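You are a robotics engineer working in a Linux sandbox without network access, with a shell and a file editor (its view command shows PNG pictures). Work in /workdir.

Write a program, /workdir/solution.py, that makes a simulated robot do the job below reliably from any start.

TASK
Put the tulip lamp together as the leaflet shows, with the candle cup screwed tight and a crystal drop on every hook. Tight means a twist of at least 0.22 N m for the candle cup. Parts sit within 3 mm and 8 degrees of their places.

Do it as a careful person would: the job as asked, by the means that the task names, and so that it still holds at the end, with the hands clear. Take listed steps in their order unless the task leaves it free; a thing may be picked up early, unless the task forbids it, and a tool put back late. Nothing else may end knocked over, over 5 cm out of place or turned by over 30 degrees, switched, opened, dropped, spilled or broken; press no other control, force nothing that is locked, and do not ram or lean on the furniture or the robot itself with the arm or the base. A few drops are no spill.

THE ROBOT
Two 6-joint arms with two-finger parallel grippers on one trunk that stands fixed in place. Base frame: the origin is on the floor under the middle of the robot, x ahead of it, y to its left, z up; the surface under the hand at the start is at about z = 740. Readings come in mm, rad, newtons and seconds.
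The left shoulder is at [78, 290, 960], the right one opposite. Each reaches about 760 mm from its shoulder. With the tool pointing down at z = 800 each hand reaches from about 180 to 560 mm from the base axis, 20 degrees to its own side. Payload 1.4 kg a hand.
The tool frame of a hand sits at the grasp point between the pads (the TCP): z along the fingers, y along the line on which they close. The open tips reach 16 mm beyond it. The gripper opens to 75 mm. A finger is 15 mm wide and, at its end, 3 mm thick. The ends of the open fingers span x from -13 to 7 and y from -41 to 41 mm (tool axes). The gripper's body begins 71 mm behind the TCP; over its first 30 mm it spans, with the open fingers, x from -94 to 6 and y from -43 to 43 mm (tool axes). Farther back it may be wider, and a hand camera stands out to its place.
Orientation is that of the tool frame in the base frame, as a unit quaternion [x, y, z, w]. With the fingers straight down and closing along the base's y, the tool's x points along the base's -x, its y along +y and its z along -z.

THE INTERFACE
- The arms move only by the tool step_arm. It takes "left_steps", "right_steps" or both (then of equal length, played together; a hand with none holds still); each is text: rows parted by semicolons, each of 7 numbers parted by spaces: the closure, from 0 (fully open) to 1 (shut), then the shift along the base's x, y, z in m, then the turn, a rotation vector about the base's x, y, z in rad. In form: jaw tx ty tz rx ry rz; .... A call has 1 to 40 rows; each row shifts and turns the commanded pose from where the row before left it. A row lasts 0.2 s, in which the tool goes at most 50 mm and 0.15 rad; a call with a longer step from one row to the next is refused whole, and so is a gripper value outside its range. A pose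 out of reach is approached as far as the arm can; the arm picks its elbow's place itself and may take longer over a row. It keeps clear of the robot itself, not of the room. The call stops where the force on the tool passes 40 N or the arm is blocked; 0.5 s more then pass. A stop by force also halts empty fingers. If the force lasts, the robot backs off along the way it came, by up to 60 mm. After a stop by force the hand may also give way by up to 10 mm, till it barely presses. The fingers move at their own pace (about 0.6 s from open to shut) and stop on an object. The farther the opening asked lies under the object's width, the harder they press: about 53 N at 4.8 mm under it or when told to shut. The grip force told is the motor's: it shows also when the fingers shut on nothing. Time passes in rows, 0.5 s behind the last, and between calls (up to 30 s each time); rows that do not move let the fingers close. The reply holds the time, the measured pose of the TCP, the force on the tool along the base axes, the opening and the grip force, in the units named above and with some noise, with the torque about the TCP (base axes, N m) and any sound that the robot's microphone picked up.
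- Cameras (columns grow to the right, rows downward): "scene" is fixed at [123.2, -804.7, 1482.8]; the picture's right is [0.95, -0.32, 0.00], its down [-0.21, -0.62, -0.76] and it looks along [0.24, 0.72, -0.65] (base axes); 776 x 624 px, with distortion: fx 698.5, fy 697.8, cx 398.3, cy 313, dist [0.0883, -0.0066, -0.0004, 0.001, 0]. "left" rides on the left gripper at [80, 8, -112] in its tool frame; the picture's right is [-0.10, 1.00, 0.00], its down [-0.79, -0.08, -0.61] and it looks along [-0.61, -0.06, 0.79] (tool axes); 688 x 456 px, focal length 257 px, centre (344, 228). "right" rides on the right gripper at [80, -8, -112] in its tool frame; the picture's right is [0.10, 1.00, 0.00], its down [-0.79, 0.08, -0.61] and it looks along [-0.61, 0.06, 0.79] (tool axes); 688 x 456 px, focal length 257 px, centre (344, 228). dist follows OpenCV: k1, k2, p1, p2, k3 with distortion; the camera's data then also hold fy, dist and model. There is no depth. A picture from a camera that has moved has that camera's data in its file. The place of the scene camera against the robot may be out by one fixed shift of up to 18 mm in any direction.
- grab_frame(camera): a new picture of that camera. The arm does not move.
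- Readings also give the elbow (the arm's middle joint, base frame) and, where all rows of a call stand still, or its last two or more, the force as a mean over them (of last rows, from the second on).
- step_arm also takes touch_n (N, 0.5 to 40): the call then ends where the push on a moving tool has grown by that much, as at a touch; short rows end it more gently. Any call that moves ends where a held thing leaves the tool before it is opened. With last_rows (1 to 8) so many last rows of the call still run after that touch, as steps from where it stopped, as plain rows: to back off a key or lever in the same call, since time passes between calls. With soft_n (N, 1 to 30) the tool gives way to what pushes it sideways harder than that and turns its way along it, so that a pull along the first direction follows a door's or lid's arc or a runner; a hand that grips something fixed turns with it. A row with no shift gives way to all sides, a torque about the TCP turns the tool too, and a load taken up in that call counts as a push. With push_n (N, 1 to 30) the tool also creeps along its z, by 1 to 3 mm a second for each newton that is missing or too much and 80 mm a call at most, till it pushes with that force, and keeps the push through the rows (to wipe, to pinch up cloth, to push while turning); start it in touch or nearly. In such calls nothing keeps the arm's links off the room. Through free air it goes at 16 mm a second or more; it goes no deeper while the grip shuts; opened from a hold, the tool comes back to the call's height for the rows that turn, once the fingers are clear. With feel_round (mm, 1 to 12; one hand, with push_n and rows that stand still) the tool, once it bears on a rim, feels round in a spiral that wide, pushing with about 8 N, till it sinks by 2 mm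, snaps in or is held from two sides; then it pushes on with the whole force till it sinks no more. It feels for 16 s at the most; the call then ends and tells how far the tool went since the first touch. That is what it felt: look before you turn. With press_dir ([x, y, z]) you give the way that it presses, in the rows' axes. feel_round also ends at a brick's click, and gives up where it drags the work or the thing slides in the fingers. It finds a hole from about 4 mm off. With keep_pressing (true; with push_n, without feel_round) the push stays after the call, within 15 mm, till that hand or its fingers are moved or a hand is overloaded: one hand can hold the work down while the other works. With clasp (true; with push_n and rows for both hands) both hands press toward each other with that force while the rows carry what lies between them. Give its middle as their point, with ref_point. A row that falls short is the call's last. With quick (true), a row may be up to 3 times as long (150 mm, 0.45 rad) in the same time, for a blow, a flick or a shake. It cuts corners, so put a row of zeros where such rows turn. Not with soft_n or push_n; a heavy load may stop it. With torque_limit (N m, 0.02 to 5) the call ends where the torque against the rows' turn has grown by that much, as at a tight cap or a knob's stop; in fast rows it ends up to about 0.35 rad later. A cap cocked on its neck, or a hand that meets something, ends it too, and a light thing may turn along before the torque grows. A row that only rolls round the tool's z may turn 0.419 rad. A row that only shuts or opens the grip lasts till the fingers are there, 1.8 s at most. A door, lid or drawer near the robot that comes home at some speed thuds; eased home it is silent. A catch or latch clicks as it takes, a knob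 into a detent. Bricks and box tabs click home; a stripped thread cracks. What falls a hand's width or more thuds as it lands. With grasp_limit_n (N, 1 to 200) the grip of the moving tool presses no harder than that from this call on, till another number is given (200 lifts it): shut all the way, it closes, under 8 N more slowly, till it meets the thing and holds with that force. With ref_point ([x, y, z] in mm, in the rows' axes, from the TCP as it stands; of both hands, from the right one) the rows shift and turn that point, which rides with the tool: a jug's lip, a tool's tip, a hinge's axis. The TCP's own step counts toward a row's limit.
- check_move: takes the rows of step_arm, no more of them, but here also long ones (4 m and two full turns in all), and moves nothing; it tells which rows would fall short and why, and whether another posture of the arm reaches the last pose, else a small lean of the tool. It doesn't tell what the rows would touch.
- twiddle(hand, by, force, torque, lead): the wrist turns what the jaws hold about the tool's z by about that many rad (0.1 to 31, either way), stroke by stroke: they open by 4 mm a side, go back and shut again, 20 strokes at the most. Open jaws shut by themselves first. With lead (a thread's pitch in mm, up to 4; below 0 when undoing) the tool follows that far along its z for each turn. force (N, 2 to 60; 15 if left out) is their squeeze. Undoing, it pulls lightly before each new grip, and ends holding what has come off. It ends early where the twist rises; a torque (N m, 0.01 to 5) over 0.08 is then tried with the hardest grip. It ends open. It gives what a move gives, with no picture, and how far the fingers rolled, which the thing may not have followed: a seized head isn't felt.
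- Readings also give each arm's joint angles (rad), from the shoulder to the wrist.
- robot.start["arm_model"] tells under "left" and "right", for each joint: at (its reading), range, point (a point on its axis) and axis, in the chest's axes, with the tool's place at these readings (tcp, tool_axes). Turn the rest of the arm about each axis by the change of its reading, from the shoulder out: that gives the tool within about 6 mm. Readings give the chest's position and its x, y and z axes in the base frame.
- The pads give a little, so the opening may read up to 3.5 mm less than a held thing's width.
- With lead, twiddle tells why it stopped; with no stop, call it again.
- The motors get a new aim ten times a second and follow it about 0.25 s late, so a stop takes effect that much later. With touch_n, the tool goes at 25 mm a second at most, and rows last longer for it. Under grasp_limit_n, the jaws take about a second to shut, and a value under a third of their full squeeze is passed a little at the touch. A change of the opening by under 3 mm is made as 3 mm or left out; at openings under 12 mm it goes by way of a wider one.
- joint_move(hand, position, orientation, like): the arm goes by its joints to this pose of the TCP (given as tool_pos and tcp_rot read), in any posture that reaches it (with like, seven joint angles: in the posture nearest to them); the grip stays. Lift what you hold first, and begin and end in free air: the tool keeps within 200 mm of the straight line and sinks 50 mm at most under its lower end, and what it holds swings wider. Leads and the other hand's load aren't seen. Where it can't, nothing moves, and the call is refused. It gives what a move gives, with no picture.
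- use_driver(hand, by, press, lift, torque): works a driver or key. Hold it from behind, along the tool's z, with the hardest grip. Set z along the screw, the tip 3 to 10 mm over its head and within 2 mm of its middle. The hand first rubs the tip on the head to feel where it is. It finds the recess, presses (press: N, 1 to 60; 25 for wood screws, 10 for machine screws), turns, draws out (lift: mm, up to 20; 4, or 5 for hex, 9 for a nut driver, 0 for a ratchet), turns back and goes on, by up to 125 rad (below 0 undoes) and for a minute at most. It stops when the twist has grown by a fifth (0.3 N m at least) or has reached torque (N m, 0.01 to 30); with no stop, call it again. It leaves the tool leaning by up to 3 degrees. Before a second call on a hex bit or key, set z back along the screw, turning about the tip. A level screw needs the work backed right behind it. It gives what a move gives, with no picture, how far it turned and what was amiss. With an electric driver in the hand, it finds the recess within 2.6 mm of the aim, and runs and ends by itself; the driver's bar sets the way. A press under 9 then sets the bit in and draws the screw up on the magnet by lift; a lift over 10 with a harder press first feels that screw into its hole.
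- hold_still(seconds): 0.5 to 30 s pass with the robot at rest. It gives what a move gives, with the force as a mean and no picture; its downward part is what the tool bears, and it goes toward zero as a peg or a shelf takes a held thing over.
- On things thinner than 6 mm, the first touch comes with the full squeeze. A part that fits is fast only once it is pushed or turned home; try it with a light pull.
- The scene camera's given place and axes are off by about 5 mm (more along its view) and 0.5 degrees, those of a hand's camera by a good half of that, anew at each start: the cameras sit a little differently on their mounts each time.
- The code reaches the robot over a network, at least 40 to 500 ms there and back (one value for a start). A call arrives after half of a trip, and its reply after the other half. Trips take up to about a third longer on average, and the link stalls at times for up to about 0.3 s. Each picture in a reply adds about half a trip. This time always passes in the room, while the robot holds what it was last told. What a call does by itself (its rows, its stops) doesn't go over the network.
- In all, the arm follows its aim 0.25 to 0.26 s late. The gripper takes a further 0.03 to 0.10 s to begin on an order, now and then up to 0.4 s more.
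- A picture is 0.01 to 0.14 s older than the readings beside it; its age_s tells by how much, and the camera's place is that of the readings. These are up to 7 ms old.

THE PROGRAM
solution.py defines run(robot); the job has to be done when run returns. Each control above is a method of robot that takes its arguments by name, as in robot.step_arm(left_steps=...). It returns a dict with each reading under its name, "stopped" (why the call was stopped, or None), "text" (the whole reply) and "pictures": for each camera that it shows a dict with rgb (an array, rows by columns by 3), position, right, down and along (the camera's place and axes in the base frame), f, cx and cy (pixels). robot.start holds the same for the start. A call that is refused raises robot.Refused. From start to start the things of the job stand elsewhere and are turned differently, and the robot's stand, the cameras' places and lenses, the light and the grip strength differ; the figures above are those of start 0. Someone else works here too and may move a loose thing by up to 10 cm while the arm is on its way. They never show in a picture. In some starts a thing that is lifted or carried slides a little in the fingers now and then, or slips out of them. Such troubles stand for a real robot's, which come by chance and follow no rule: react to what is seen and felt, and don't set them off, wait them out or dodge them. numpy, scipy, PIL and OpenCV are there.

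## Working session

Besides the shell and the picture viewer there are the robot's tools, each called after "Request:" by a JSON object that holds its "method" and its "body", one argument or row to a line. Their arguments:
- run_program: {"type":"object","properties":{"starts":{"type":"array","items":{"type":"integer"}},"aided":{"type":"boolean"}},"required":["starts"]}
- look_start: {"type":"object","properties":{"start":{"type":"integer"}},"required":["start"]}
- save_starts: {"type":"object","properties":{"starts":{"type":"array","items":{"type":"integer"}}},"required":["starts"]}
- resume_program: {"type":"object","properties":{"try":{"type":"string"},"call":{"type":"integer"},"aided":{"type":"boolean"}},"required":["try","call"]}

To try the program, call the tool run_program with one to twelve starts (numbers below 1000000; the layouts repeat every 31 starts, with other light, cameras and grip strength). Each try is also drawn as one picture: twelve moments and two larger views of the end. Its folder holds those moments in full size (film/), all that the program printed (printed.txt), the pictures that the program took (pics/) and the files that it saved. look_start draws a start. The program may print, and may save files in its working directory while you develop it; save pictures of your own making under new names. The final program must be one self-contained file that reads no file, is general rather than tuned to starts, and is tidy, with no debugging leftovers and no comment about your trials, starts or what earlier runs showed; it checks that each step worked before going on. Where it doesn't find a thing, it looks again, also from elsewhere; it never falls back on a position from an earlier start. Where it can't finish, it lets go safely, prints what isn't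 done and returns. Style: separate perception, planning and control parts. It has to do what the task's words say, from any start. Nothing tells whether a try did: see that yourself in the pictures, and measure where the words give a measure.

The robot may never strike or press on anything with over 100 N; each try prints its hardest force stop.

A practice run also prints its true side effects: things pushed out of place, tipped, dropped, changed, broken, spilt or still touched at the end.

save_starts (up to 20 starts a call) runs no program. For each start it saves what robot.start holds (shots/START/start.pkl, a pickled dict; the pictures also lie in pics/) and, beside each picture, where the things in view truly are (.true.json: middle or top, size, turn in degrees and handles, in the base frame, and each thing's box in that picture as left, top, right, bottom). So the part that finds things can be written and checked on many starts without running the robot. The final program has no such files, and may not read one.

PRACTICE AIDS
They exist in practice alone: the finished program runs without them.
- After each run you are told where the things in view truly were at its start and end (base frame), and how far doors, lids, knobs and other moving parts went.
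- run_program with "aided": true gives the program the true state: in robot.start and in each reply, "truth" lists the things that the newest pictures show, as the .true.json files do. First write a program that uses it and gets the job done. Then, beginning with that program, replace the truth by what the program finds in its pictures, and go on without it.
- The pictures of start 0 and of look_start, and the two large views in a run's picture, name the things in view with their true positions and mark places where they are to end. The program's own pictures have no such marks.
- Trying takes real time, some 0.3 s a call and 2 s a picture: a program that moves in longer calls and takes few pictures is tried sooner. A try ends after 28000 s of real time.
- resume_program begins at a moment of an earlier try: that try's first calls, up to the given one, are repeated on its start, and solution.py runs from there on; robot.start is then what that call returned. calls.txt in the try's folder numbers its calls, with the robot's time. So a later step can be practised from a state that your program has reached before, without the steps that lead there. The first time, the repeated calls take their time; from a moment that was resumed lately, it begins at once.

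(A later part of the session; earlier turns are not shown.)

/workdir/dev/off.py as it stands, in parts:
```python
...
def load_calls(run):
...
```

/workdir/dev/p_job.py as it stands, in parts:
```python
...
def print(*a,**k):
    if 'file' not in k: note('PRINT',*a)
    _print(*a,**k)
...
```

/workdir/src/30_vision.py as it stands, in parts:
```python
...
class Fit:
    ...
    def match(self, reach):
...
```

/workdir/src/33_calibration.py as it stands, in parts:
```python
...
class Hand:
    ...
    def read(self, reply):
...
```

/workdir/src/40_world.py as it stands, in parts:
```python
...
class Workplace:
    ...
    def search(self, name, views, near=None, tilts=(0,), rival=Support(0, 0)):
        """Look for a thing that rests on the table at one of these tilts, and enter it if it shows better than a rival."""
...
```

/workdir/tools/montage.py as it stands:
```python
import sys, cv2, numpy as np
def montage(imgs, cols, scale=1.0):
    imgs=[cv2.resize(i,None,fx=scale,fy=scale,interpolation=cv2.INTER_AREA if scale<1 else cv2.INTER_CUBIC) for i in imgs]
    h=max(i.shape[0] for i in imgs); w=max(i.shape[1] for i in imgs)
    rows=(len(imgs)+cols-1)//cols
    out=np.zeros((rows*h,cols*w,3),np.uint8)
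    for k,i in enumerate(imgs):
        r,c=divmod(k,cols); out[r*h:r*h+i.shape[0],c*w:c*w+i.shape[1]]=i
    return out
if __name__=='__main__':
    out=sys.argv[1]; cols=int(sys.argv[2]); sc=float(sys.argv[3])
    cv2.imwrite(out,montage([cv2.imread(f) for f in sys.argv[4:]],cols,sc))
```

```bash
cd /workdir && cat src/60_control.py src/25_parts.py src/00_head.py
```

```text
# ======================================================================
# Control: moving joints that are soft and stick
# ======================================================================

class Drive:
    """Commands one arm, leading each joint by what its friction swallows."""

    SLACK = np.array([0.0072, 0.008, 0.007, 0.012, 0.0135, 0.0105])     # rad, at no load
    SLACK_PER_TORQUE = np.array([0, 0.0016, 0.0015, 0.008, 0.004, 0])   # rad per N m
    DROOP_PER_TORQUE = np.array([0, 0.00045, 0.00055, 0.002, 0.002, 0])
    GIVE = np.array([0.0125, 0.0125, 0.0125, 0.085, 0.085, 0.085])      # rad per N m of load
    PULSE_YIELD = 0.42          # how far a joint goes per rad that a one-row pulse exceeds its sticking

    def __init__(self, hand):
        self.hand = hand
        self.command = hand.q.copy()
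        self.closure = 1 - hand.opening / FULL_OPENING
        self.bias = np.zeros(6)
        self.push = 0.0             # N, straight down

    def load_torques(self, q):
        """What the weight of the thing held, or the hand's push, puts on each joint."""
        held = self.hand.held
        T, points, axes = self.hand.kinematics.chain(q)
        point = apply(T @ held.frame.local(), held.shape.middle) if held else T[:3, 3]
        weight = 9.81 * MASSES[kind_of(held.name)] if held else 0.0
        return (weight - self.push) * (np.cross(point - points, -UP) * axes).sum(1) / 1000

    def aim(self, q, sense=0):
        """The command that holds a posture, or that drags the joints to it in the given senses."""
        own, load = self.hand.kinematics.weight_torques(q), self.load_torques(q)
        slack = self.SLACK + self.SLACK_PER_TORQUE * np.abs(own + load)
        command = q + self.bias + sense * slack - self.DROOP_PER_TORQUE * own - self.GIVE * load
        return np.clip(command, *self.hand.kinematics.range.T)

    def rest(self, q):
        """The command to stay at a posture. Friction is left to bear part of a heavy load, as a long lag counts as a block."""
        give = self.GIVE * self.load_torques(q) * (self.push == 0)
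        return self.aim(q, np.sign(give) * (np.abs(give) > 0.02) * 0.8 * ramp(np.abs(give).sum(), 0.14, 0.2))

    def commands_along(self, postures):
        """A command for each posture; joints that have next to no way to go are left to stick."""
        anchor, sense, commands = self.hand.q, np.zeros(6), []
        moving = np.ptp(np.r_[[anchor], postures], axis=0) > 0.002
        for q in postures:
            change = np.where(moving & (np.abs(q - anchor) > 0.0003), q - anchor, 0)
            sense, anchor = np.where(change == 0, sense, np.sign(change)), anchor + change
            commands.append(self.aim(q, sense))
        return commands

    def pulse(self, change):
        """Commands that make joints slip by these small angles and stick again."""
        q, sense = self.hand.q, np.sign(change)
        return [self.aim(q), self.aim(q, sense) + 0.004 * sense + change / self.PULSE_YIELD, self.aim(q + change)]

    def rows(self, commands):
        """The rows that give these commands, as (closure, shift, turn)."""
        rows, before = [], self.hand.kinematics.forward(self.command)
        for self.command in commands:
            after = self.hand.kinematics.forward(self.command)
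            step = difference(before, after)
            pieces = int(max(np.linalg.norm(step[:3]) / 49, np.linalg.norm(step[3:]) / 0.148)) + 1
            rows += [np.r_[self.closure, step[:3] / 1000 / pieces, step[3:] / pieces]] * pieces
            before = after
        return rows

    def learn(self, goal, joints, gain):
        """Take part of a free move's miss as lasting."""
        self.bias = np.clip(self.bias + gain * joints * np.clip(goal - self.hand.q, -0.015, 0.015), -0.05, 0.05)


class Motion:
    """Plays paths on the robot and keeps the hands' readings fresh."""

    def __init__(self, robot, hands):
        self.robot, self.hands = robot, hands
        self.drives = {hand: Drive(hand) for hand in hands}
        self.reply = robot.start

    def _take(self, reply):
        self.reply = reply
        for hand in self.hands:
            hand.read(reply)
        return reply

    def _play(self, hand, commands, **options):
        """Returns why the call stopped, or None."""
        rows = self.drives[hand].rows(commands)
        for first in range(0, len(rows), 40):
            text = "; ".join(" ".join(f"{x:.7f}" for x in row) for row in rows[first:first + 40])
            reply = self._take(self.robot.step_arm(**{f"{hand.name}_steps": text}, **options))
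            stopped = reply["stopped"] or ("out of reach" if "out of reach" in reply["text"] else None)
            lost = hand.held if hand.held and not hand.grips() else None
            if lost:
                lost.frame.seat(lost.frame.world(), loose(0, 0))
                hand.held = None
            if stopped:
                self.resume(hand)
            if lost:
                raise Trouble(f"the {lost.name} slipped out")
            if stopped:
                return stopped
        return None

    def resume(self, hand):
        """After a call that ended where it chose to, make the command the present posture."""
        drive = self.drives[hand]
        drive.command = drive.rest(hand.q)
        T = hand.kinematics.forward(drive.command)
        try:
            self._take(self.robot.joint_move(
                hand=hand.name, position=T[:3, 3].tolist(), orientation=Rotation.from_matrix(T[:3, :3]).as_quat().tolist(),
                like=list(self.reply[f"{hand.name}_joint angles"])))
        except self.robot.Refused:
            drive.command = hand.q.copy()

    def follow(self, hand, path, speed=200.0, free=True):
        """Go through postures at about this speed in mm/s. Returns why the call stopped, or None."""
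        drive, start = self.drives[hand], hand.q
        commands = drive.commands_along(timed(hand.kinematics, [start] + list(path), speed))
        stopped = self._play(hand, commands + commands[-1:] * 2 + [drive.rest(path[-1])] * free)
        if free and not stopped:
            drive.learn(path[-1], np.abs(path[-1] - start) > 0.012, 0.35)
        return stopped

    def relax(self, hand):
        """Stop pressing on whatever the hand touches."""
        self._play(hand, [self.drives[hand].aim(hand.q)])

    def bear_down(self, hand, force):
        """Push straight down with this force, also through the moves that follow."""
        drive, commands = self.drives[hand], []
        if force != drive.push:
            for drive.push in np.linspace(drive.push, force, 5)[1:]:
                commands.append(drive.aim(hand.q))
            self._play(hand, commands)

    def nudge(self, hand, change):
        """Move joints by a few mrad."""
        drive = self.drives[hand]
        change = np.where(np.abs(change) > 0.001, change, 0)
        goal = hand.q + change
        self._play(hand, drive.pulse(change))
        drive.learn(goal, change != 0, 0.8)

    def jaws(self, hand, opening, force=200):
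        drive = self.drives[hand]
        drive.closure = float(np.clip(1 - opening / FULL_OPENING, 0, 1))
        self._play(hand, [drive.command] * 2, grasp_limit_n=force)

    def twist(self, hand):
        """How hard the hand turns clockwise, seen from above."""
        return self.reply[f"{hand.name}_moment"][2]


def timed(kinematics, path, speed, row_time=0.2):
    """Postures a row apart along a path, easing in and out."""
    path = np.array(path)
    poses = [kinematics.forward(q) for q in path]
    steps = np.array([difference(a, b) for a, b in zip(poses, poses[1:])])
    lengths = np.max([np.linalg.norm(steps[:, :3], axis=1), 300 * np.linalg.norm(steps[:, 3:], axis=1),
                      300 * np.abs(np.diff(path, axis=0)).max(1)], axis=0) + 1e-6
    way = np.r_[0, np.cumsum(lengths)]
    count = int(way[-1] / (speed * row_time)) + 1
    ease = [0.3, 0.7] if count > 2 else []
    pace = np.array(ease + [1.0] * (count - len(ease)) + ease[::-1])
    stops = np.cumsum(pace) / pace.sum() * way[-1]
    return np.transpose([np.interp(stops, way, joint) for joint in path.T])
FOOT_PROFILE = [(0, 0, RED, 0), (54, 0, RED, 0), (58.3, 4, BRASS, 0), (56.3, 6.9, RED, 1), (44, 13, RED, 0),
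                (30, 18, BRASS, 1), (15, 25, BRASS, 0), (3.9, 27, PLAIN, 0), (3.9, 150.3, PLAIN, 0),
                (2.7, 151.7, PLAIN, 0), (0, 151.7, PLAIN, 0)]
STEM_HALF = [(5.4, 0), (13.6, 0), (13.6, 6.5), (9.8, 13.2), (15.6, 27.5), (18.2, 39)]
STEM_PROFILE = ([(r, z, RED, 0) for r, z in STEM_HALF + [(19, 50)]]
                + [(r, 100 - z, RED, r < 6) for r, z in STEM_HALF[::-1]] + [(5.4, 0, RED, 0)])
DISH_PROFILE = [(4.2, 0, BRASS, 0), (20, 0, BRASS, 0), (38, 3.5, BRASS, 0), (46, 10.3, BRASS, 0), (47.3, 14, BRASS, 0),
                (30, 4, BRASS, 0), (16, 3, BRASS, 0), (16, 10, BRASS, 1), (4.2, 10, BRASS, 1), (4.2, 0, BRASS, 0)]
CUP_PROFILE = [(0, 0, BRASS, 0), (13, 0, BRASS, 0), (13, 18, BRASS, 0), (27.2, 19.2, BRASS, 0),
               (27.5, 36.3, BRASS, 0), (23.5, 35.7, BRASS, 1), (23.5, 23, BRASS, 0), (13.5, 23, BRASS, 0),
               (13.6, 40.4, BRASS, 1), (10.3, 39.9, BRASS, 1), (10.3, 23, BRASS, 0), (0, 23, BRASS, 0)]
CANDLE_PROFILE = [(0, 0, WAX, 0), (10, 0, WAX, 0), (10, 72, WAX, 0), (2.5, 80, WAX, 0), (0, 80, WAX, 0)]
SHADE_PROFILE = [(20, 0, RED, 0), (22, 0, RED, 0), (22, 16.5, RED, 0), (32.4, 30, RED, 0), (39, 45, PLAIN, 0),
                 (40, 57, PLAIN, 0), (38.5, 68, RED, 0), (33.2, 97, RED, 0), (35.5, 108, PLAIN, 0), (43.3, 118.5, BRASS, 1),
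                 (45, 119.4, BRASS, 0), (45, 121, BRASS, 0), (43.3, 121.8, BRASS, 0), (41.2, 120.9, RED, 1),
                 (31, 97.5, RED, 0), (37, 55, RED, 0), (20, 18, RED, 0), (20, 0, RED, 0)]
DROP_PROFILES = [[(0, 0), (8, 12), (8, 44), (2.9, 52)], [(2.9, 52), (5.8, 55.5), (2.4, 60)]]     # prism and bead
# The room that the lamp takes, at any turn, once the drops hang on it.
LAMP_PROFILE = [(0, 0), (58, 0), (58, 8), (19, 25), (19, 62), (66, 62), (70, 141), (28, 144), (28, 180), (0, 180)]
HOOK = np.array([(49.5, 7.5), (58.0, 2.0), (70.0, 10.5)])      # root, valley and tip, as (r, z) of the dish
EYE_HEIGHT, EYE_RADIUS = 66.8, 7.0
EYE_PLAY = 3.3                                                 # how far the eye's middle hangs under a hook's valley
RACK_HEIGHT = 28.0
SHADE_LIP, SHADE_FLARE = (39.0, 115.0), 24 * DEG               # (r, z) of the flared lip, and its lean


def hook_paths(hook):
    return [[level(k * 60 * DEG) * r + UP * z for r, z in hook] for k in range(6)]


def faceted(profile):
    return Block([level(k * 45 * DEG) * r + UP * z for r, z in profile for k in range(8 if r else 1)], GLASS)


def eye_path(height, radius):
    return [[(0, radius * np.sin(a), height + radius * np.cos(a)) for a in (np.arange(9) + 0.5) * 45 * DEG]]


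SHAPES = {
    "foot": Shape(Lathe(FOOT_PROFILE)),
    "stem": Shape(Lathe(STEM_PROFILE)),
    "dish": Shape(Lathe(DISH_PROFILE), Wires(hook_paths(HOOK), 1.2, BRASS)),
    "cup": Shape(Lathe(CUP_PROFILE)),
    "candle": Shape(Lathe(CANDLE_PROFILE)),
    "shade": Shape(Lathe(SHADE_PROFILE)),
    "drop": Shape(*map(faceted, DROP_PROFILES), Wires(eye_path(EYE_HEIGHT, EYE_RADIUS), 1.0, BRASS)),
    "lamp": Shape(Lathe([(r, z, PLAIN, 0) for r, z in LAMP_PROFILE])),
    "rack": Shape(box((-65, -105, 0), (65, 105, RACK_HEIGHT), BEECH)),
    "block": Shape(box((-30, -30, 0), (30, 30, 25), BEECH)),
    "leaflet": Shape(slab([(-96, 4), (-93, 2), (45, 265), (48, 263)], 210, PALE),
                     slab([(-80, 0), (96, 0), (48, 240)], 150, PLAIN), spacing=25.0),
}
RACK_HOLES = [(x, y, 5.0) for x in (-35, 35) for y in (-70, 0, 70)]


MASSES = {"foot": 0.7, "stem": 0.08, "dish": 0.06, "cup": 0.05, "candle": 0.02, "shade": 0.06, "drop": 0.015}    # kg
ROD_TOP = 151.7
SEATS = {"stem": 30.0, "dish": 130.0, "cup": 140.0, "candle": 163.0, "shade": 163.0}     # heights on the foot
# The heights on the foot at which a part's lower end is clear of the lamp, and at which it begins to fit.
TOPS = {"stem": ROD_TOP, "dish": ROD_TOP, "cup": ROD_TOP, "candle": SEATS["cup"] + 40, "shade": SEATS["candle"] + 82}
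ENTRIES = dict(TOPS, shade=SEATS["cup"] + 36)
THREAD_START = 143.5

# The tilts, in degrees, at which a part can come to rest when it has fallen over.
FALLEN = {"stem": [90], "cup": [90, 52, 180], "candle": [90], "shade": [88, 180], "drop": [90]}


def kind_of(name):
    return name.split()[0]


def rest_tilt(name, T):
    """Of the tilts at which a thing can rest, the one nearest to this pose's."""
    return min([0] + FALLEN.get(kind_of(name), []), key=lambda tilt: abs(tilt * DEG - lean(T)))


def resting(kind, tilt):
    """The pose of a thing that rests on the origin, tilted toward x. A drop lies on one of its facets."""
    shape, R = SHAPES[kind], rotation([0, tilt * DEG, 0]) @ rotation(UP * (kind == "drop") * 22.5 * DEG)
    return pose(-(R @ shape.middle) * (1, 1, 0) - (shape.cloud @ R[2]).min() * UP, R) if tilt else np.eye(4)
"""Assemble the tulip lamp with two arms.

Lengths are in mm, angles in rad, poses are 4x4 matrices in the base frame.
"""
from collections import namedtuple
from copy import copy
from functools import lru_cache, partial
from itertools import product, takewhile

import cv2
import numpy as np
from scipy.spatial import ConvexHull
from scipy.spatial.transform import Rotation

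TABLE_Z = 740.0
UP = np.array([0.0, 0.0, 1.0])
DEG = np.pi / 180
HANDS = ("left", "right")


class Trouble(Exception):
    """A step didn't work out."""
```

```bash
cd /workdir && sed -n 1,40p dev/ov.py | head -50; python3 dev/ov.py 049_start313 4 3 421,candle,70 422,candle,70 434,candle,70 435,candle,70 443,candle,70 445,candle,70 2>&1 | tail -3
```

```text
"ov.py run zoom cols call[,thing,radius][,raw]... -> view/m.png with the fitted outlines"
exec(open('/workdir/dev/off.py').read())
run=glob.glob('/workdir/runs/'+sys.argv[1]+'*')[0]; C={n:r for n,_,_,r in load_calls(run)}; ims=[]; z=float(sys.argv[2]); O={}
with open(run+'/overlays.pkl','rb') as f:
    while True:
        try: O.update({c:(p,m) for c,p,m in pickle.load(f)})
        except Exception: break
for a in sys.argv[4:]:
    n,*box=a.split(','); n=int(n); c,p=next(iter(C[n]['pictures'].items())); im=np.clip(cv2.imread(p['file'])*1.3,0,255).astype(np.uint8)
    im=cv2.resize(im,None,fx=z,fy=z,interpolation=cv2.INTER_CUBIC)
    if n in O and 'raw' not in box:
        for name,px,ok in O[n][0]:
            for q,g in zip((px+.5)*z-.5,ok): cv2.circle(im,(int(round(q[0])),int(round(q[1]))),int(z>2.5),(0,255,0) if g else (255,80,0),-1)
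    if box and box[0]!='raw':
        x,y=(O[n][1][box[0].replace('_',' ')]+.5)*z; r=int(int(box[1])*z); im=cv2.getRectSubPix(im,(2*r,2*r),(float(x),float(y)))
    im=np.ascontiguousarray(im[::-1,::-1] if c!='scene' else im); cv2.putText(im,f'{n}{c[0]}',(4,16),0,.5,(0,255,255)); ims.append(im)
cv2.imwrite('/workdir/view/m.png',montage(ims,int(sys.argv[3]),1))
```

View /workdir/view/m.png

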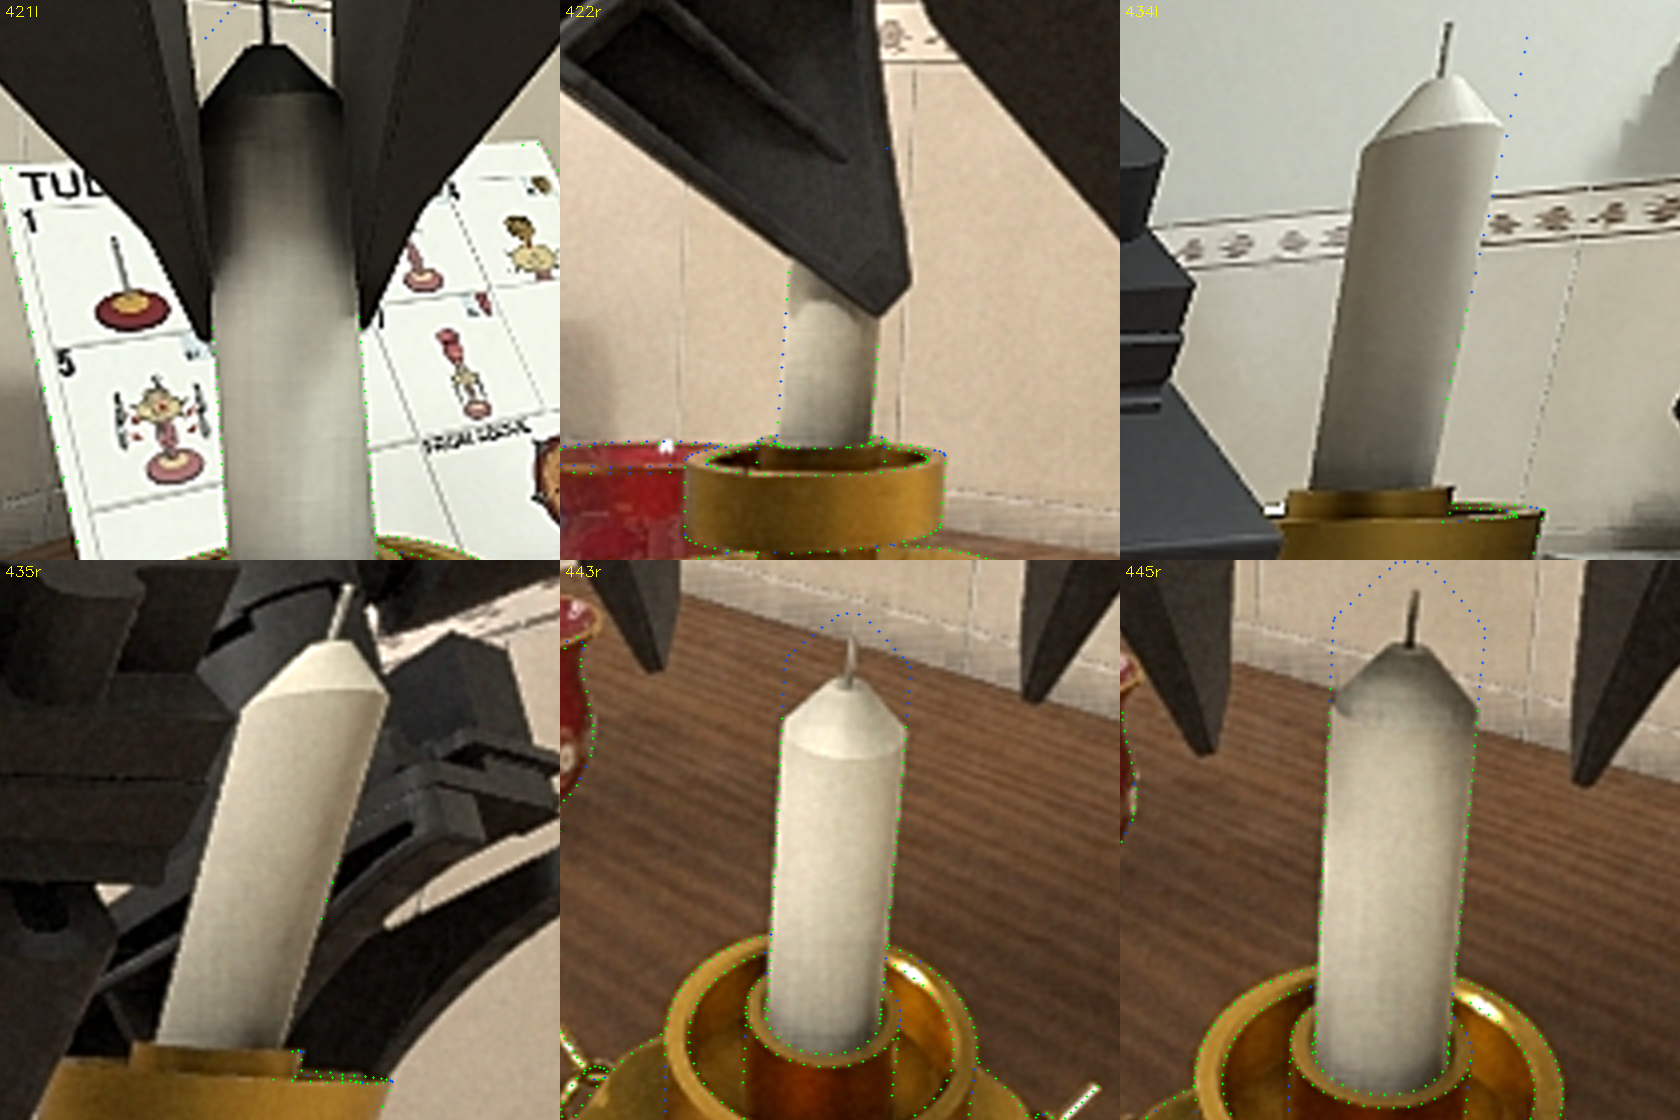

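```bash
cd /workdir && cat > tools/stat_late.py <<'E'
import sys,glob,re
rows=[]
for pre in sys.argv[1:]:
  for d in sorted(glob.glob(f'/workdir/runs/{pre}*')):
    late=False; prev=''
    for l in open(d+'/log.txt'):
        if re.search(r'c fit (candle|shade)',l): late=True
        if late and ' look LR' in l:
            for n,s,t in re.findall(r'dr(\d):(\d+)/(\d+)',l):
                if int(t)>80: rows.append((int(s),int(t),d[-12:],l.split()[0],n))
rows.sort(); print(len(rows)); print(rows[:25])
E
python3 tools/stat_late.py 045 046 047 048 049; grep -n "def \|^class " dev/trace.py | head -40
```

```text
621
[(42, 171, '046_start225', '452', '6'), (45, 168, '046_start225', '458', '6'), (45, 243, '046_start225', '473', '6'), (46, 235, '046_start225', '491', '6'), (49, 253, '046_start225', '476', '6'), (50, 248, '046_start225', '481', '6'), (52, 245, '046_start225', '485', '6'), (53, 156, '045_start198', '418', '5'), (54, 156, '045_start198', '411', '5'), (55, 156, '045_start198', '414', '5'), (55, 156, '045_start198', '424', '5'), (58, 156, '045_start198', '421', '5'), (58, 178, '045_start198', '430', '5'), (59, 151, '048_start280', '425', '2'), (60, 161, '048_start280', '417', '2'), (61, 176, '048_start280', '428', '2'), (61, 185, '048_start280', '449', '4'), (63, 177, '048_start280', '434', '2'), (64, 154, '046_start225', '473', '1'), (64, 156, '046_start230', '597', '2'), (64, 162, '045_start194', '464', '5'), (65, 154, '046_start225', '485', '1'), (65, 161, '047_start254', '423', '6'), (66, 157, '047_start259', '448', '2'), (66, 161, '047_start254', '439', '6')]
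4:def _fmt(x):
15:def _trace(cls,name,after=None):
17:    def g(self,*a,**k):
27:def _rel(W,name):
34:def _truth(W,name):
40:def _look(self,r,hands,wanted):
46:def _follow(self,r,hand,path,*a,**k):
56:def _nudge(self,hand,change,f=Motion.nudge):
63:def _mod():
65:def restore(robot,path):
69:def snapshot(A,tag):
74:def _refine(self,views,*a,f=Workplace.refine,**k):
82:def _view(self,*a,f=Workplace.view,**k):
85:def _restore(robot,path,f=restore):
90:def _restore2(robot,path,f=restore):
98:def _st(self,views,before,f=Workplace.search_turn):
103:def _sb(self,name,views,before,f=Workplace.search_beside):
```

```bash
cd /workdir && cat src/27_robot.py src/33_calibration.py
```

```text
# ======================================================================
# The robot's model
# ======================================================================

JOINTS = [0, 1, 3, 4, 5, 6]                                    # the readings that belong to real joints
MID_POSTURE = np.array([0.0, 0.3, 1.55, 0.0, np.pi / 2, 0.0])
FULL_OPENING = 75.0
CAMERA_PLACE = np.array([80.0, 0.0, -112.0])
FINGER_SECTIONS = [(16, -6, 3), (-8, -28, 7), (-34, -52, 17), (-56, -94, 34), (-70, -94, 34)]   # z, least x, thickness
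LINK_MASSES = (1.4, 1.0, 0.6, 0.8)


def rod(length, radius):
    """A capped cylinder along z."""
    return Shape(Lathe([(0, -radius, PLAIN, 0), (0.7 * radius, -0.8 * radius, PLAIN, 0), (radius, 0, PLAIN, 0),
                        (radius, length, PLAIN, 0), (0.7 * radius, length + 0.8 * radius, PLAIN, 0),
                        (0, length + radius, PLAIN, 0)]), spacing=25.0)


def between(start, end):
    """A pose at `start` whose z points to `end`."""
    z = unit(end - start)
    x = unit(cross((0.31, 0.95, 0.02), z))
    return pose(start, np.array([x, cross(z, x), z]).T)


@lru_cache(maxsize=None)
def finger_shape(opening, margin=0):
    return Shape(*(Block([(x, side * (opening / 2 + y), z + margin * (z > 0))
                          for z, back, thick in ends for x in (back - margin, 6 + margin)
                          for y in (-margin / 3, thick + margin)])
                   for side in (1, -1) for ends in zip(FINGER_SECTIONS, FINGER_SECTIONS[1:])))


def finger_borders(opening):
    """The edges of the fingers that their own camera sees."""
    paths, outward = [], []
    for side in (1, -1):
        pad = side * opening / 2
        paths += [[(7.6, pad + side * y, z) for y, z in ((2.4, 10.9), (6.8, -14), (19.3, -43.9))],
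                  [(-22.7, pad, -8), (-43.2, pad, -40)]]
        outward += [(0, side, 0), (0, -side, 0)]
    return Shape(Borders(paths, outward, BLACK))


PALM = Shape(box((-94, -48, -101), (8, 48, -70)), box((-76, -33, -200), (-10, 33, -101)))
STALK = Shape(box((-10, -14, -126), (80, 14, -110)), box((66, -23, -134), (100, 23, -100)))
TRUNK = [Shape(box((-150, -430, 805), (170, 430, 850)), spacing=25.0),
         Shape(box((-110, -90, 850), (20, 90, 1600)), spacing=40.0),
         Shape(box((10, 250, 850), (110, 350, 990)), spacing=25.0),
         Shape(box((10, -350, 850), (110, -250, 990)), spacing=25.0)]
TRUNK_SCREENS = [(shape, pose((8, 0, 6))) for shape in TRUNK]  # what it may hide from a camera, with a margin


class Kinematics:
    """One arm as its readings describe it: a swivel, three parallel hinges, a yaw and a roll."""

    def __init__(self, model, chest):
        self.range = np.array(model["range"])[JOINTS]
        self.rest = np.array(model["at"])[JOINTS]
        self.points = np.array(model["point"])[JOINTS] + chest
        self.axes = unit(np.array(model["axis"])[JOINTS])
        self.tool = pose(np.array(model["tcp"]) + chest, nearest_rotation(np.transpose(model["tool_axes"])))
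        self.start_tool = self.tool
        self.tool, self.points, self.axes = self.chain(MID_POSTURE)
        self.rest = MID_POSTURE
        self.wrist = self.points[5] + self.axes[5] * ((self.points[4] - self.points[5]) @ self.axes[5])
        self.spans = np.diff([*self.points[:4], self.wrist], axis=0) @ (1, 0, 1j)       # in the arm's own plane
        self.links = [rod(np.linalg.norm(self.points[k + 1] - self.points[k]), 43) for k in (1, 2, 3)]

    def chain(self, q):
        """The tool's pose, and a point on each joint's axis with its direction."""
        R, t = np.eye(3), np.zeros(3)
        points, axes = np.empty((6, 3)), np.empty((6, 3))
        for k, (point, axis) in enumerate(zip(self.points, self.axes)):
            points[k], axes[k] = R @ point + t, R @ axis
            R = R @ rotation(axis * (q[k] - self.rest[k]))
            t = points[k] - R @ point
        return pose(t, R) @ self.tool, points, axes

    def forward(self, q):
        return self.chain(q)[0]

    def jacobian(self, q):
        T, points, axes = self.chain(q)
        return np.r_[np.cross(axes, T[:3, 3] - points).T, axes.T]

    def joints(self, T):
        """The posture that reaches a pose, whatever the joints' ranges, or None."""
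        P, A = self.points, self.axes
        motion = T @ inverse(self.tool)
        wrist = apply(motion, self.wrist)
        swivel = angle_about(A[0], self.wrist - P[0], wrist - P[0])
        back = rotation(-swivel * A[0])
        R, wrist = back @ motion[:3, :3], P[0] + back @ (wrist - P[0])
        yaw = np.arcsin(np.clip((A[1] @ R @ A[5]) * (A[1] @ cross(A[4], A[5])), -1, 1))
        pitch = angle_about(A[1], A[5], R @ A[5])
        pitched = rotation(pitch * A[1])
        roll = angle_about(A[5], A[4], (pitched @ rotation(yaw * A[4])).T @ R @ A[4])
        span = wrist - pitched @ (self.wrist - P[3]) - P[1]
        upper, fore = P[2] - P[1], P[3] - P[2]
        cosine = (span @ span - upper @ upper - fore @ fore) / (2 * np.sqrt((upper @ upper) * (fore @ fore)))
        if abs(cosine) > 0.995:
            return None
        elbow = np.arccos(cosine) - angle_about(A[1], upper, fore)
        shoulder = angle_about(A[1], upper + rotation(elbow * A[1]) @ fore, span)
        return self.rest + [swivel, shoulder, elbow, wrap(pitch - shoulder - elbow), yaw, roll]

    def slack(self, q):
        """How far a posture is from a limit, a stretched elbow, or a wrist that lines up or stands over the swivel."""
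        if q is None:
            return -1.0
        bend = angle_about(self.axes[1], self.points[2] - self.points[1], self.points[3] - self.points[2])
        radius = (self.spans[0] + self.spans[1:] @ np.exp(-1j * np.cumsum(q[1:4] - self.rest[1:4]))).real
        return min((q - self.range[:, 0]).min(), (self.range[:, 1] - q).min(), (radius - 45) / 150,
                   (bend + q[2] - self.rest[2] - 0.15) / 2, 1.4 - abs(q[4] - np.pi / 2))

    def posture(self, angles, position, quaternion, elbow):
        """The joint angles that agree best with all of an arm's readings."""
        q = np.array(angles)[JOINTS]
        T, points, axes = self.chain(q)
        elbow_rows = np.cross(axes, points[2] - points).T * [1, 1, 0, 0, 0, 0]
        rows = np.r_[np.eye(6), self.jacobian(q), elbow_rows]
        errors = np.r_[np.zeros(6), difference(T, pose(position, Rotation.from_quat(quaternion).as_matrix())),
                       elbow - points[2]]
        noise = np.repeat([1e-3, 1e-3, 0.07, 7e-4, 0.1], 3)
        return q + np.linalg.lstsq(rows / noise[:, None], errors / noise, rcond=None)[0]

    def weight_torques(self, q):
        """What the arm's own weight puts on each joint, in N m."""
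        T, points, axes = self.chain(q)
        centres = np.r_[(points[1:3] + points[2:4]) / 2, apply(T, [(-43, 0, -190), (-43, 0, -100)])]
        carried = np.arange(6)[:, None] <= [1, 2, 3, 5]
        arms = np.cross(centres - points[:, None], -UP)
        return 9.81e-3 * (np.einsum("jkc,jc->jk", arms, axes) * carried) @ LINK_MASSES

    def link_solids(self, q):
        """The upper arm, forearm and wrist, each as a shape with its pose."""
        _, points, axes = self.chain(q)
        ends = [points[2], points[3], points[4] + 12 * axes[4]]
        return [(link, between(start, end)) for link, start, end in zip(self.links, points[1:4], ends)]
# ======================================================================
# Perception: where an arm truly is
# ======================================================================

class Calibration:
    """How an arm's stand, joints and camera differ from what the readings say."""

    SAG = np.array([0, 0.001, 0.001, 0.012, 0.012, 0])          # rad per N m
    SAG_SPREAD = np.array([0, 0.001, 0.001, 0.005, 0.005, 0])
    OFFSET_SPREAD = 0.03

    def __init__(self, kinematics, first_picture):
        self.kinematics, self.stops = kinematics, kinematics.range
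        self.stand = Frame(np.eye(4), (6, 6, 6, 0.01, 0.01, 0.01), axes=pose(kinematics.points[0]))
        self.unknowns = Unknowns(10)
        self.mount = Frame(inverse(kinematics.start_tool) @ camera_pose(first_picture),
                           (2.5, 2.5, 2.5, 0.006, 0.006, 0.006))

    def lasting(self):
        return [self.unknowns, self.stand.unknowns, self.mount.unknowns]

    def joint_model(self, q):
        """The true joint angles at a reading, as a mean and their change with the unknowns."""
        torques = self.kinematics.weight_torques(q)
        return q + self.SAG * torques, np.c_[self.OFFSET_SPREAD * np.eye(6), np.diag(self.SAG_SPREAD * torques)[:, 1:5]]

    def true_joints(self, q):
        mean, basis = self.joint_model(q)
        return mean + basis @ self.unknowns.value

    def narrow_ranges(self):
        """Keep the readings off the joints' stops, which lie at the true angles."""
        read = self.stops - (self.true_joints(MID_POSTURE) - MID_POSTURE)[:, None]
        self.kinematics.range = np.clip(read, self.stops[:, :1], self.stops[:, 1:])

    def true_tool(self, q):
        return self.stand.world() @ self.kinematics.forward(self.true_joints(q))

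    def reading_for(self, T):
        """The joint readings at which the tool truly has this pose, or None."""
        true = q = self.kinematics.joints(inverse(self.stand.world()) @ T)
        if true is not None:
            for _ in range(2):
                q = q + true - self.true_joints(q)
        return q

    def camera_frame(self, tool):
        frame = copy(self.mount)
        frame.parent = tool
        return frame


class ToolFrame:
    """The tool's pose at one reading, as it depends on the calibration."""

    def __init__(self, calibration, q):
        self.calibration = calibration
        self.mean, self.basis = calibration.joint_model(q)
        self._key = self._chain = None

    def chain(self):
        key = self.calibration.unknowns.value.tobytes()
        if key != self._key:
            self._key = key
            self._chain = self.calibration.kinematics.chain(self.mean + self.basis @ self.calibration.unknowns.value)
        return self._chain

    def world(self):
        return self.calibration.stand.world() @ self.chain()[0]

    def all_unknowns(self):
        return [self.calibration.unknowns, self.calibration.stand.unknowns]

    def jacobian(self, columns, count):
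        _, points, axes = self.chain()
        J = self.calibration.stand.jacobian(columns, count)
        J[:, columns[self.calibration.unknowns]] += np.c_[np.cross(points, axes), axes].T @ self.basis
        return J


class Hand:
    """What is known of one arm now: its readings, its true pose and what it holds."""

    PLAY = np.array([0.6, 0.6, 0.6, 0.0025, 0.0025, 0.0025])    # what the calibration leaves open

    def __init__(self, name, start):
        self.name = name
        self.side = 1 if name == "left" else -1
        self.kinematics = Kinematics(start["arm_model"][name], np.array(start["chest position"]))
        self.calibration = Calibration(self.kinematics, start["pictures"][name])
        self.frame = Frame(np.eye(4))
        self.held = self.hold = None
        self.q = self.opening = None
        self.read(start)

    def read(self, reply):
        angles, position, quaternion, elbow, self.opening = (
            reply[f"{self.name}_{key}"] for key in ("joint angles", "tool_pos", "tcp_rot", "elbow", "opening"))
        q = self.kinematics.posture(angles, position, quaternion, elbow)
        kept = 0.0 if self.q is None else np.exp(-np.abs(q - self.q).max() / 0.5)
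        play = np.eye(4) if self.q is None else blend(np.eye(4), self.frame.parent.local(), kept)
        self.q = q
        self.frame.parent = Frame(play, self.PLAY, ToolFrame(self.calibration, q))

    def grips(self):
        """Whether the fingers stand as they should on the part that they were last sent to."""
        return max(self.hold.width - 5, 0.4) < self.opening < self.hold.width + 3

    def tool(self):
        return self.frame.world()

    def tool_at(self, q):
        return self.calibration.true_tool(q) @ self.frame.parent.local()

    def posture_for(self, T):
        return self.calibration.reading_for(T @ inverse(self.frame.parent.local()))

    def point_jacobian(self, point):
        """How each joint moves a point that rides with the tool."""
        _, points, axes = self.kinematics.chain(self.calibration.true_joints(self.q))
        return np.cross(axes, point - points).T

    def base(self):
        return self.kinematics.points[0]

    def screens(self):
        """The parts of the hand that may hide things from a camera."""
        fingers = finger_shape(round(self.opening), 3)
        return [Body(self.name, shape, self.frame.parent, fitted=False) for shape in (fingers, PALM)]

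    def link_screens(self):
        solids = self.kinematics.link_solids(self.calibration.true_joints(self.q)) + [(STALK, self.tool())]
        return [Body(self.name, shape, Frame(T), fitted=False) for shape, T in solids]
```

```bash
cd /workdir && grep -n '!! approach\|PRINT' runs/048_start284/log.txt | cut -c1-150; n=$(grep -m1 "don't get round the drop" runs/048_start284/log.txt | awk '{print $1}'); awk -v n=$n '$1+0>=n-42 && $1+0<=n+16' runs/048_start284/log.txt | grep -v nudge | sed 's/ \+[0-9]\+s \+[0-9]\+c//' | cut -c1-150
```

```text
126:  95   189s   70c PRINT Trouble: the dish slipped out
299: 233   536s  131c    !! approach the fingers don't get round the drop 6
302: 233   536s  131c PRINT Trouble: the fingers don't get round the drop 6
605: 477  1142s  343c      !! approach the fingers don't get round the shade
610: 477  1142s  343c PRINT Trouble: the fingers don't get round the shade
738: 581  1327s  372c PRINT The lamp is together.
 191  follow R miss[ 0.1  0.6 -2. ] q[ 2  2  5 -5  4 -2] bias[ 0  1  9 -6  2 -5] load[0 0 0 0] F[0 0 0] 
 192  jaws R (0,) -> 53.6
 193  follow R miss[ 0.1  0.  -1.1] q[-1  4 -3  2 -3  4] bias[ 0  1  9 -6  2 -5] load[0 0 0 0] F[-5 -3  0] 
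 193  twist 0.07
 193  release_cup R 0.00
 194   jaws R (75,) -> 74.6
 196  follow R miss[ 0.  -0.7 -2.6] q[  0  -2  14 -12   4  -1] bias[  0   1  14 -10   3  -5] load[0 0 0 0] F[-1 -1  0] 
 197  jaws R (0,) -> 53.6
 198  follow R miss[-0.6  0.3 -1.9] q[ -1  -8  23 -16  -6   2] bias[  0   1  14 -10   3  -5] load[0 0 0 0] F[-5 -2  0] 
 198  twist 0.06
 198  release_cup R 0.00
 199   jaws R (75,) -> 75.0
 201  follow R miss[ 1.3  0.4 -3.4] q[ -1   3   8 -12  -3  -2] bias[  0   2  17 -15   2  -6] load[0 0 0 0] F[-4 -1 -1] 
 202  jaws R (0,) -> 53.6
 203  follow R miss[ 0.2 -1.7 -2.4] q[-6  0 10 -4 -6 16] bias[  0   2  17 -15   2  -6] load[0 0 0 0] F[-4 -3  0] 
 203  twist 0.07
 203  release_cup R 0.00
 204   jaws R (75,) -> 75.0
 206  follow R miss[-0.3  0.4 -3.6] q[  0  -2  18 -16  -2   4] bias[  0   2  22 -20   2  -5] load[0 0 0 0] F[1 1 1] 
 207  jaws R (0,) -> 53.6
 208  follow R miss[ 2.4  0.1 -3.1] q[ -4   4   6 -10  -7  26] bias[  0   2  22 -20   2  -5] load[0 0 0 0] F[-5 -2 -1] 
 208  twist 0.24
 208  release_cup R 0.00
 209   jaws R (75,) -> 75.0
 211  follow R miss[ 0.5 -0.1 -2.8] q[  0   1   9 -11   2  -3] bias[  0   3  26 -24   3  -6] load[0 0 0 0] F[-1  1 -1] 
 211  tighten R 7.42 5.06 0.06
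 212   jaws R (0,) -> 53.8
 214   follow R miss[0.6 0.4 0. ] q[  0   8 -13   4   8  46] bias[  0   3  26 -24   3  -6] load[-800 -485  -32   -5] F[ 4 -1 19] 
 214   twist 0.5
 215   follow R miss[1.1 0.7 0.1] q[ -1  11 -19   6  11  64] bias[  0   3  26 -24   3  -6] load[-799 -488  -34   -4] F[ 0  0 14] 
 215   twist 0.6
 216   release_cup R 0.00
 217    jaws R (75,) -> 74.8
 219  follow R miss[-0.9 -1.6  1.2] q[ -3 -13  18  -9  -1   2] bias[  0  -2  31 -27   3  -6] load[0 0 0 0] F[2 0 0] 
 219 hang drop 6
 219  make_handy drop 6
 219  turn_lamp 0.00
 219  pick_up drop 6
 219   approach drop 6 Pick(right,tilt55,az0) [..1]
 220    jaws R (30,) -> 30.4
 221    follow R miss[ 7.  -1.2 -3.7] q[ -1  42 -22 -24  -4   2] bias[  0   3  26 -32   1  -5] load[0 0 0 0] F[ 1 -1 -1] 
 222    look R fo:54/206 ra:69/873 dr5:79/158 dr6:73/154 ho:78/27 | cup[ -0.4  -0.2 140.3] lean0.2 TRUE c[0. 0.] z140.0 t0 ft0
 223    follow R miss[ 6.4 -1.1 -7.1] q[  2  46 -30 -10   1   0] bias[  0   8  20 -36   1  -5] load[0 0 0 0] F[0 0 0] 
 224    look R ra:67/944 st:5/25 dr5:78/168 dr6:73/181 ho:93/29 | cup[ -0.4  -0.2 140.4] lean0.2 TRUE c[0. 0.] z140.0 t0 ft0
 225    follow R miss[ 5.6  0.5 -6. ] q[  6  35 -28   1   5   5] bias[  0  14  15 -36   1  -5] load[0 0 0 0] F[-1  0  0] 
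 226    trim R 0.99
 227    look R ra:70/932 dr5:80/176 dr6:77/195 ho:93/22 | cup[ -0.4  -0.2 140.5] lean0.2 TRUE c[0. 0.] z140.0 t0 ft0
 228    follow R miss[ 1.  -0.1 -6.4] q[  2  27 -13   0   4   2] bias[  0  19  10 -39  -1  -5] load[0 0 0 0] F[ 0  0 -1] 
 229    look R ra:68/964 st:8/19 dr5:79/173 dr6:74/191 ho:92/22 | cup[ -0.4  -0.2 140.5] lean0.2 TRUE c[0. 0.] z140.0 t0 ft0
 230    follow R miss[ 1.1  0.9 -5.6] q[  2  23 -12   1  -3  -1] bias[  0  24   6 -39  -1  -5] load[0 0 0 0] F[0 1 0] 
 233    trim R 1.00
 233    !! approach the fingers don't get round the drop 6
 233   !! pick_up the fingers don't get round the drop 6
 233  !! hang the fingers don't get round the drop 6
 233 PRINT Trouble: the fingers don't get round the drop 6
 233 recover drop 6
 233  back_out
 234   jaws L (75,) -> 75.0
 235   jaws R (30.4,) -> 30.4
 236   follow R miss[-1.   1.4 -4.6] q[  4  19   4 -16   3   5] bias[  1  29   8 -38   6  -5] load[0 0 0 0] F[ 0  0 -1] 
 236  seek drop 6
 236   park L
 237    follow L miss[-1.3 -0.2  1.7] q[-3  1 -7 13 -2 -3] bias[ 2 -8  0  2 -1  3] load[0 0 0 0] F[-1  0 -1] 
 238   follow R miss[-3.2  3.5  2.1] q[  6 -13   7   7  -8  10] bias[  3  29  10 -36   3  -2] load[0 0 0 0] F[ 0  0 -1] 
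 241    search drop 6 False 
 241   relocate drop 6 True [ 455. -375.  745.]
 241  seek foot
 242   follow L miss[-3.   1.2 -3.8] q[3 3 7 3 4 3] bias[ 3 -7  3  4  1  4] load[0 0 0 0] F[0 0 0] 
 243   follow R miss[-0.8 -0.   5.7] q[  1  -2 -19  25   1  -1] bias[  3  29   5 -30   3  -2] load[0 0 0 0] F[-3  0 -1] 
 246    search block False 
 246   relocate block False [556. 342. 740.]
 246    search foot True [ 486. -119.]
 246   relocate foot True [ 486. -119.  740.]
 246 hang drop 6
 246  make_handy drop 6
 246  turn_lamp 0.00
 246  pick_up drop 6
 246   approach drop 6 Pick(right,tilt55,az0) [..1]
 247    jaws R (30,) -> 30.4
 248    follow R miss[ 2.  -1.9 -1.9] q[ -2  18  -5 -17   3  -2] bias[  3  34   3 -36   4  -3] load[0 0 0 0] F[0 0 0] 
 249    look R fo:57/226 ra:69/883 dr5:75/153 dr6:76/165 ho:84/27 | cup[ -0.4  -0.2 140.4] lean0.2 TRUE c[0. 0.] z140.0 t0 ft0
```

```bash
cd /workdir && cat > /tmp/t.py <<'E'
exec(open('/workdir/dev/off.py').read())
run=glob.glob('/workdir/runs/048_start284')[0]
import re
for n,name,a,r in load_calls(run):
    if 176<=n<=222 and name=='step_arm':
        t=r['text']
        extra=[l for l in t.split('\n') if not re.match(r'(left_|right_|clock|chest)',l)]
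        print(n,r['stopped'],np.round(r['right_joint angles'],2),extra)
E
python3 /tmp/t.py | cut -c1-330
```

```text
176 None [ 0.36  0.84  0.    0.84  1.46  1.28 -1.6 ] ["right joints allow a turn about the tool's z of: [0.349, -0.349]"]
177 None [ 0.36  0.84  0.    0.84  1.46  1.28 -1.6 ] ["right joints allow a turn about the tool's z of: [0.349, -0.349]"]
178 None [0.38 0.84 0.   0.85 1.46 1.8  1.57] ["right joints allow a turn about the tool's z of: [0.349, -0.175]"]
179 None [0.38 0.84 0.   0.85 1.46 1.8  1.57] ["right joints allow a turn about the tool's z of: [0.349, -0.175]"]
181 None [ 0.37  0.83  0.    0.86  1.44  1.28 -1.58] ["right joints allow a turn about the tool's z of: [0.349, -0.349]"]
182 None [ 0.37  0.83  0.    0.86  1.44  1.28 -1.58] ["right joints allow a turn about the tool's z of: [0.349, -0.349]"]
183 None [0.38 0.84 0.   0.86 1.45 1.82 1.57] ["right joints allow a turn about the tool's z of: [0.349, -0.175]"]
184 None [0.38 0.84 0.   0.84 1.47 1.82 1.58] ["right joints allow a turn about the tool's z of: [0.349, -0.175]"]
186 None [ 0.37  0.84  0.    0.86  1.44  1.28 -1.58] ["right joints allow a turn about the tool's z of: [0.349, -0.349]"]
187 None [ 0.37  0.84  0.    0.86  1.44  1.28 -1.57] ["right joints allow a turn about the tool's z of: [0.349, -0.349]"]
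188 None [0.38 0.83 0.   0.87 1.44 1.82 1.57] ["right joints allow a turn about the tool's z of: [0.349, -0.175]"]
189 None [0.38 0.84 0.   0.85 1.47 1.82 1.58] ["right joints allow a turn about the tool's z of: [0.349, -0.175]"]
191 None [ 0.37  0.83  0.    0.87  1.43  1.28 -1.57] ["right joints allow a turn about the tool's z of: [0.349, -0.349]"]
192 None [ 0.37  0.83  0.    0.87  1.43  1.28 -1.58] ["right joints allow a turn about the tool's z of: [0.349, -0.349]"]
193 None [0.38 0.84 0.   0.86 1.45 1.81 1.57] ["right joints allow a turn about the tool's z of: [0.349, -0.175]"]
194 None [0.38 0.84 0.   0.86 1.46 1.82 1.57] ["right joints allow a turn about the tool's z of: [0.349, -0.175]"]
196 None [ 0.37  0.83  0.    0.87  1.44  1.28 -1.58] ["right joints allow a turn about the tool's z of: [0.349, -0.349]"]
197 None [ 0.37  0.83  0.    0.87  1.44  1.28 -1.58] ["right joints allow a turn about the tool's z of: [0.349, -0.349]"]
198 None [0.38 0.85 0.   0.84 1.47 1.82 1.57] ["right joints allow a turn about the tool's z of: [0.349, -0.175]"]
199 None [0.38 0.85 0.   0.84 1.47 1.82 1.57] ["right joints allow a turn about the tool's z of: [0.349, -0.175]"]
201 None [ 0.37  0.83  0.    0.87  1.44  1.28 -1.57] ["right joints allow a turn about the tool's z of: [0.349, -0.349]"]
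202 None [ 0.37  0.83  0.    0.87  1.43  1.28 -1.57] ["right joints allow a turn about the tool's z of: [0.349, -0.349]"]
203 None [0.39 0.84 0.   0.85 1.46 1.82 1.56] ["right joints allow a turn about the tool's z of: [0.349, -0.175]"]
204 None [0.39 0.84 0.   0.86 1.45 1.82 1.56] ["right joints allow a turn about the tool's z of: [0.349, -0.175]"]
206 None [ 0.38  0.84  0.    0.85  1.44  1.28 -1.57] ["right joints allow a turn about the tool's z of: [0.349, -0.349]"]
207 None [ 0.38  0.84  0.    0.85  1.44  1.28 -1.57] ["right joints allow a turn about the tool's z of: [0.349, -0.349]"]
208 None [0.39 0.85 0.   0.84 1.47 1.82 1.56] ["right joints allow a turn about the tool's z of: [0.349, -0.175]"]
209 None [0.39 0.85 0.   0.84 1.47 1.82 1.56] ["right joints allow a turn about the tool's z of: [0.349, -0.175]"]
211 None [ 0.38  0.74  0.    1.04  1.17  1.37 -0.76] ["right joints allow a turn about the tool's z of: [2.967, -1.222]"]
212 None [ 0.38  0.74  0.    1.04  1.17  1.37 -0.76] ["right joints allow a turn about the tool's z of: [2.967, -1.222]"]
213 None [ 0.38  0.74  0.    1.04  1.17  1.37 -0.76] ["right joints allow a turn about the tool's z of: [2.967, -1.222]"]
214 None [ 0.38  0.72  0.    1.08  1.12  1.39 -0.67] ["right joints allow a turn about the tool's z of: [2.793, -1.396]"]
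215 None [ 0.38  0.71  0.    1.1   1.1   1.42 -0.55] ["right joints allow a turn about the tool's z of: [2.618, -1.571]"]
216 None [ 0.38  0.71  0.    1.1   1.1   1.42 -0.55] ["right joints allow a turn about the tool's z of: [2.618, -1.396]"]
217 None [ 0.38  0.71  0.    1.1   1.1   1.42 -0.55] ["right joints allow a turn about the tool's z of: [2.618, -1.396]"]
219 None [ 0.38  0.69  0.    0.98  1.24  1.42 -0.56] ["right joints allow a turn about the tool's z of: [2.618, -1.396]"]
220 None [ 0.38  0.69  0.    0.98  1.24  1.42 -0.56] ["right joints allow a turn about the tool's z of: [2.618, -1.396]"]
221 None [-0.23  0.19  0.    2.74 -0.74  1.47 -0.1 ] ["right joints allow a turn about the tool's z of: [2.269, -1.92]"]
```

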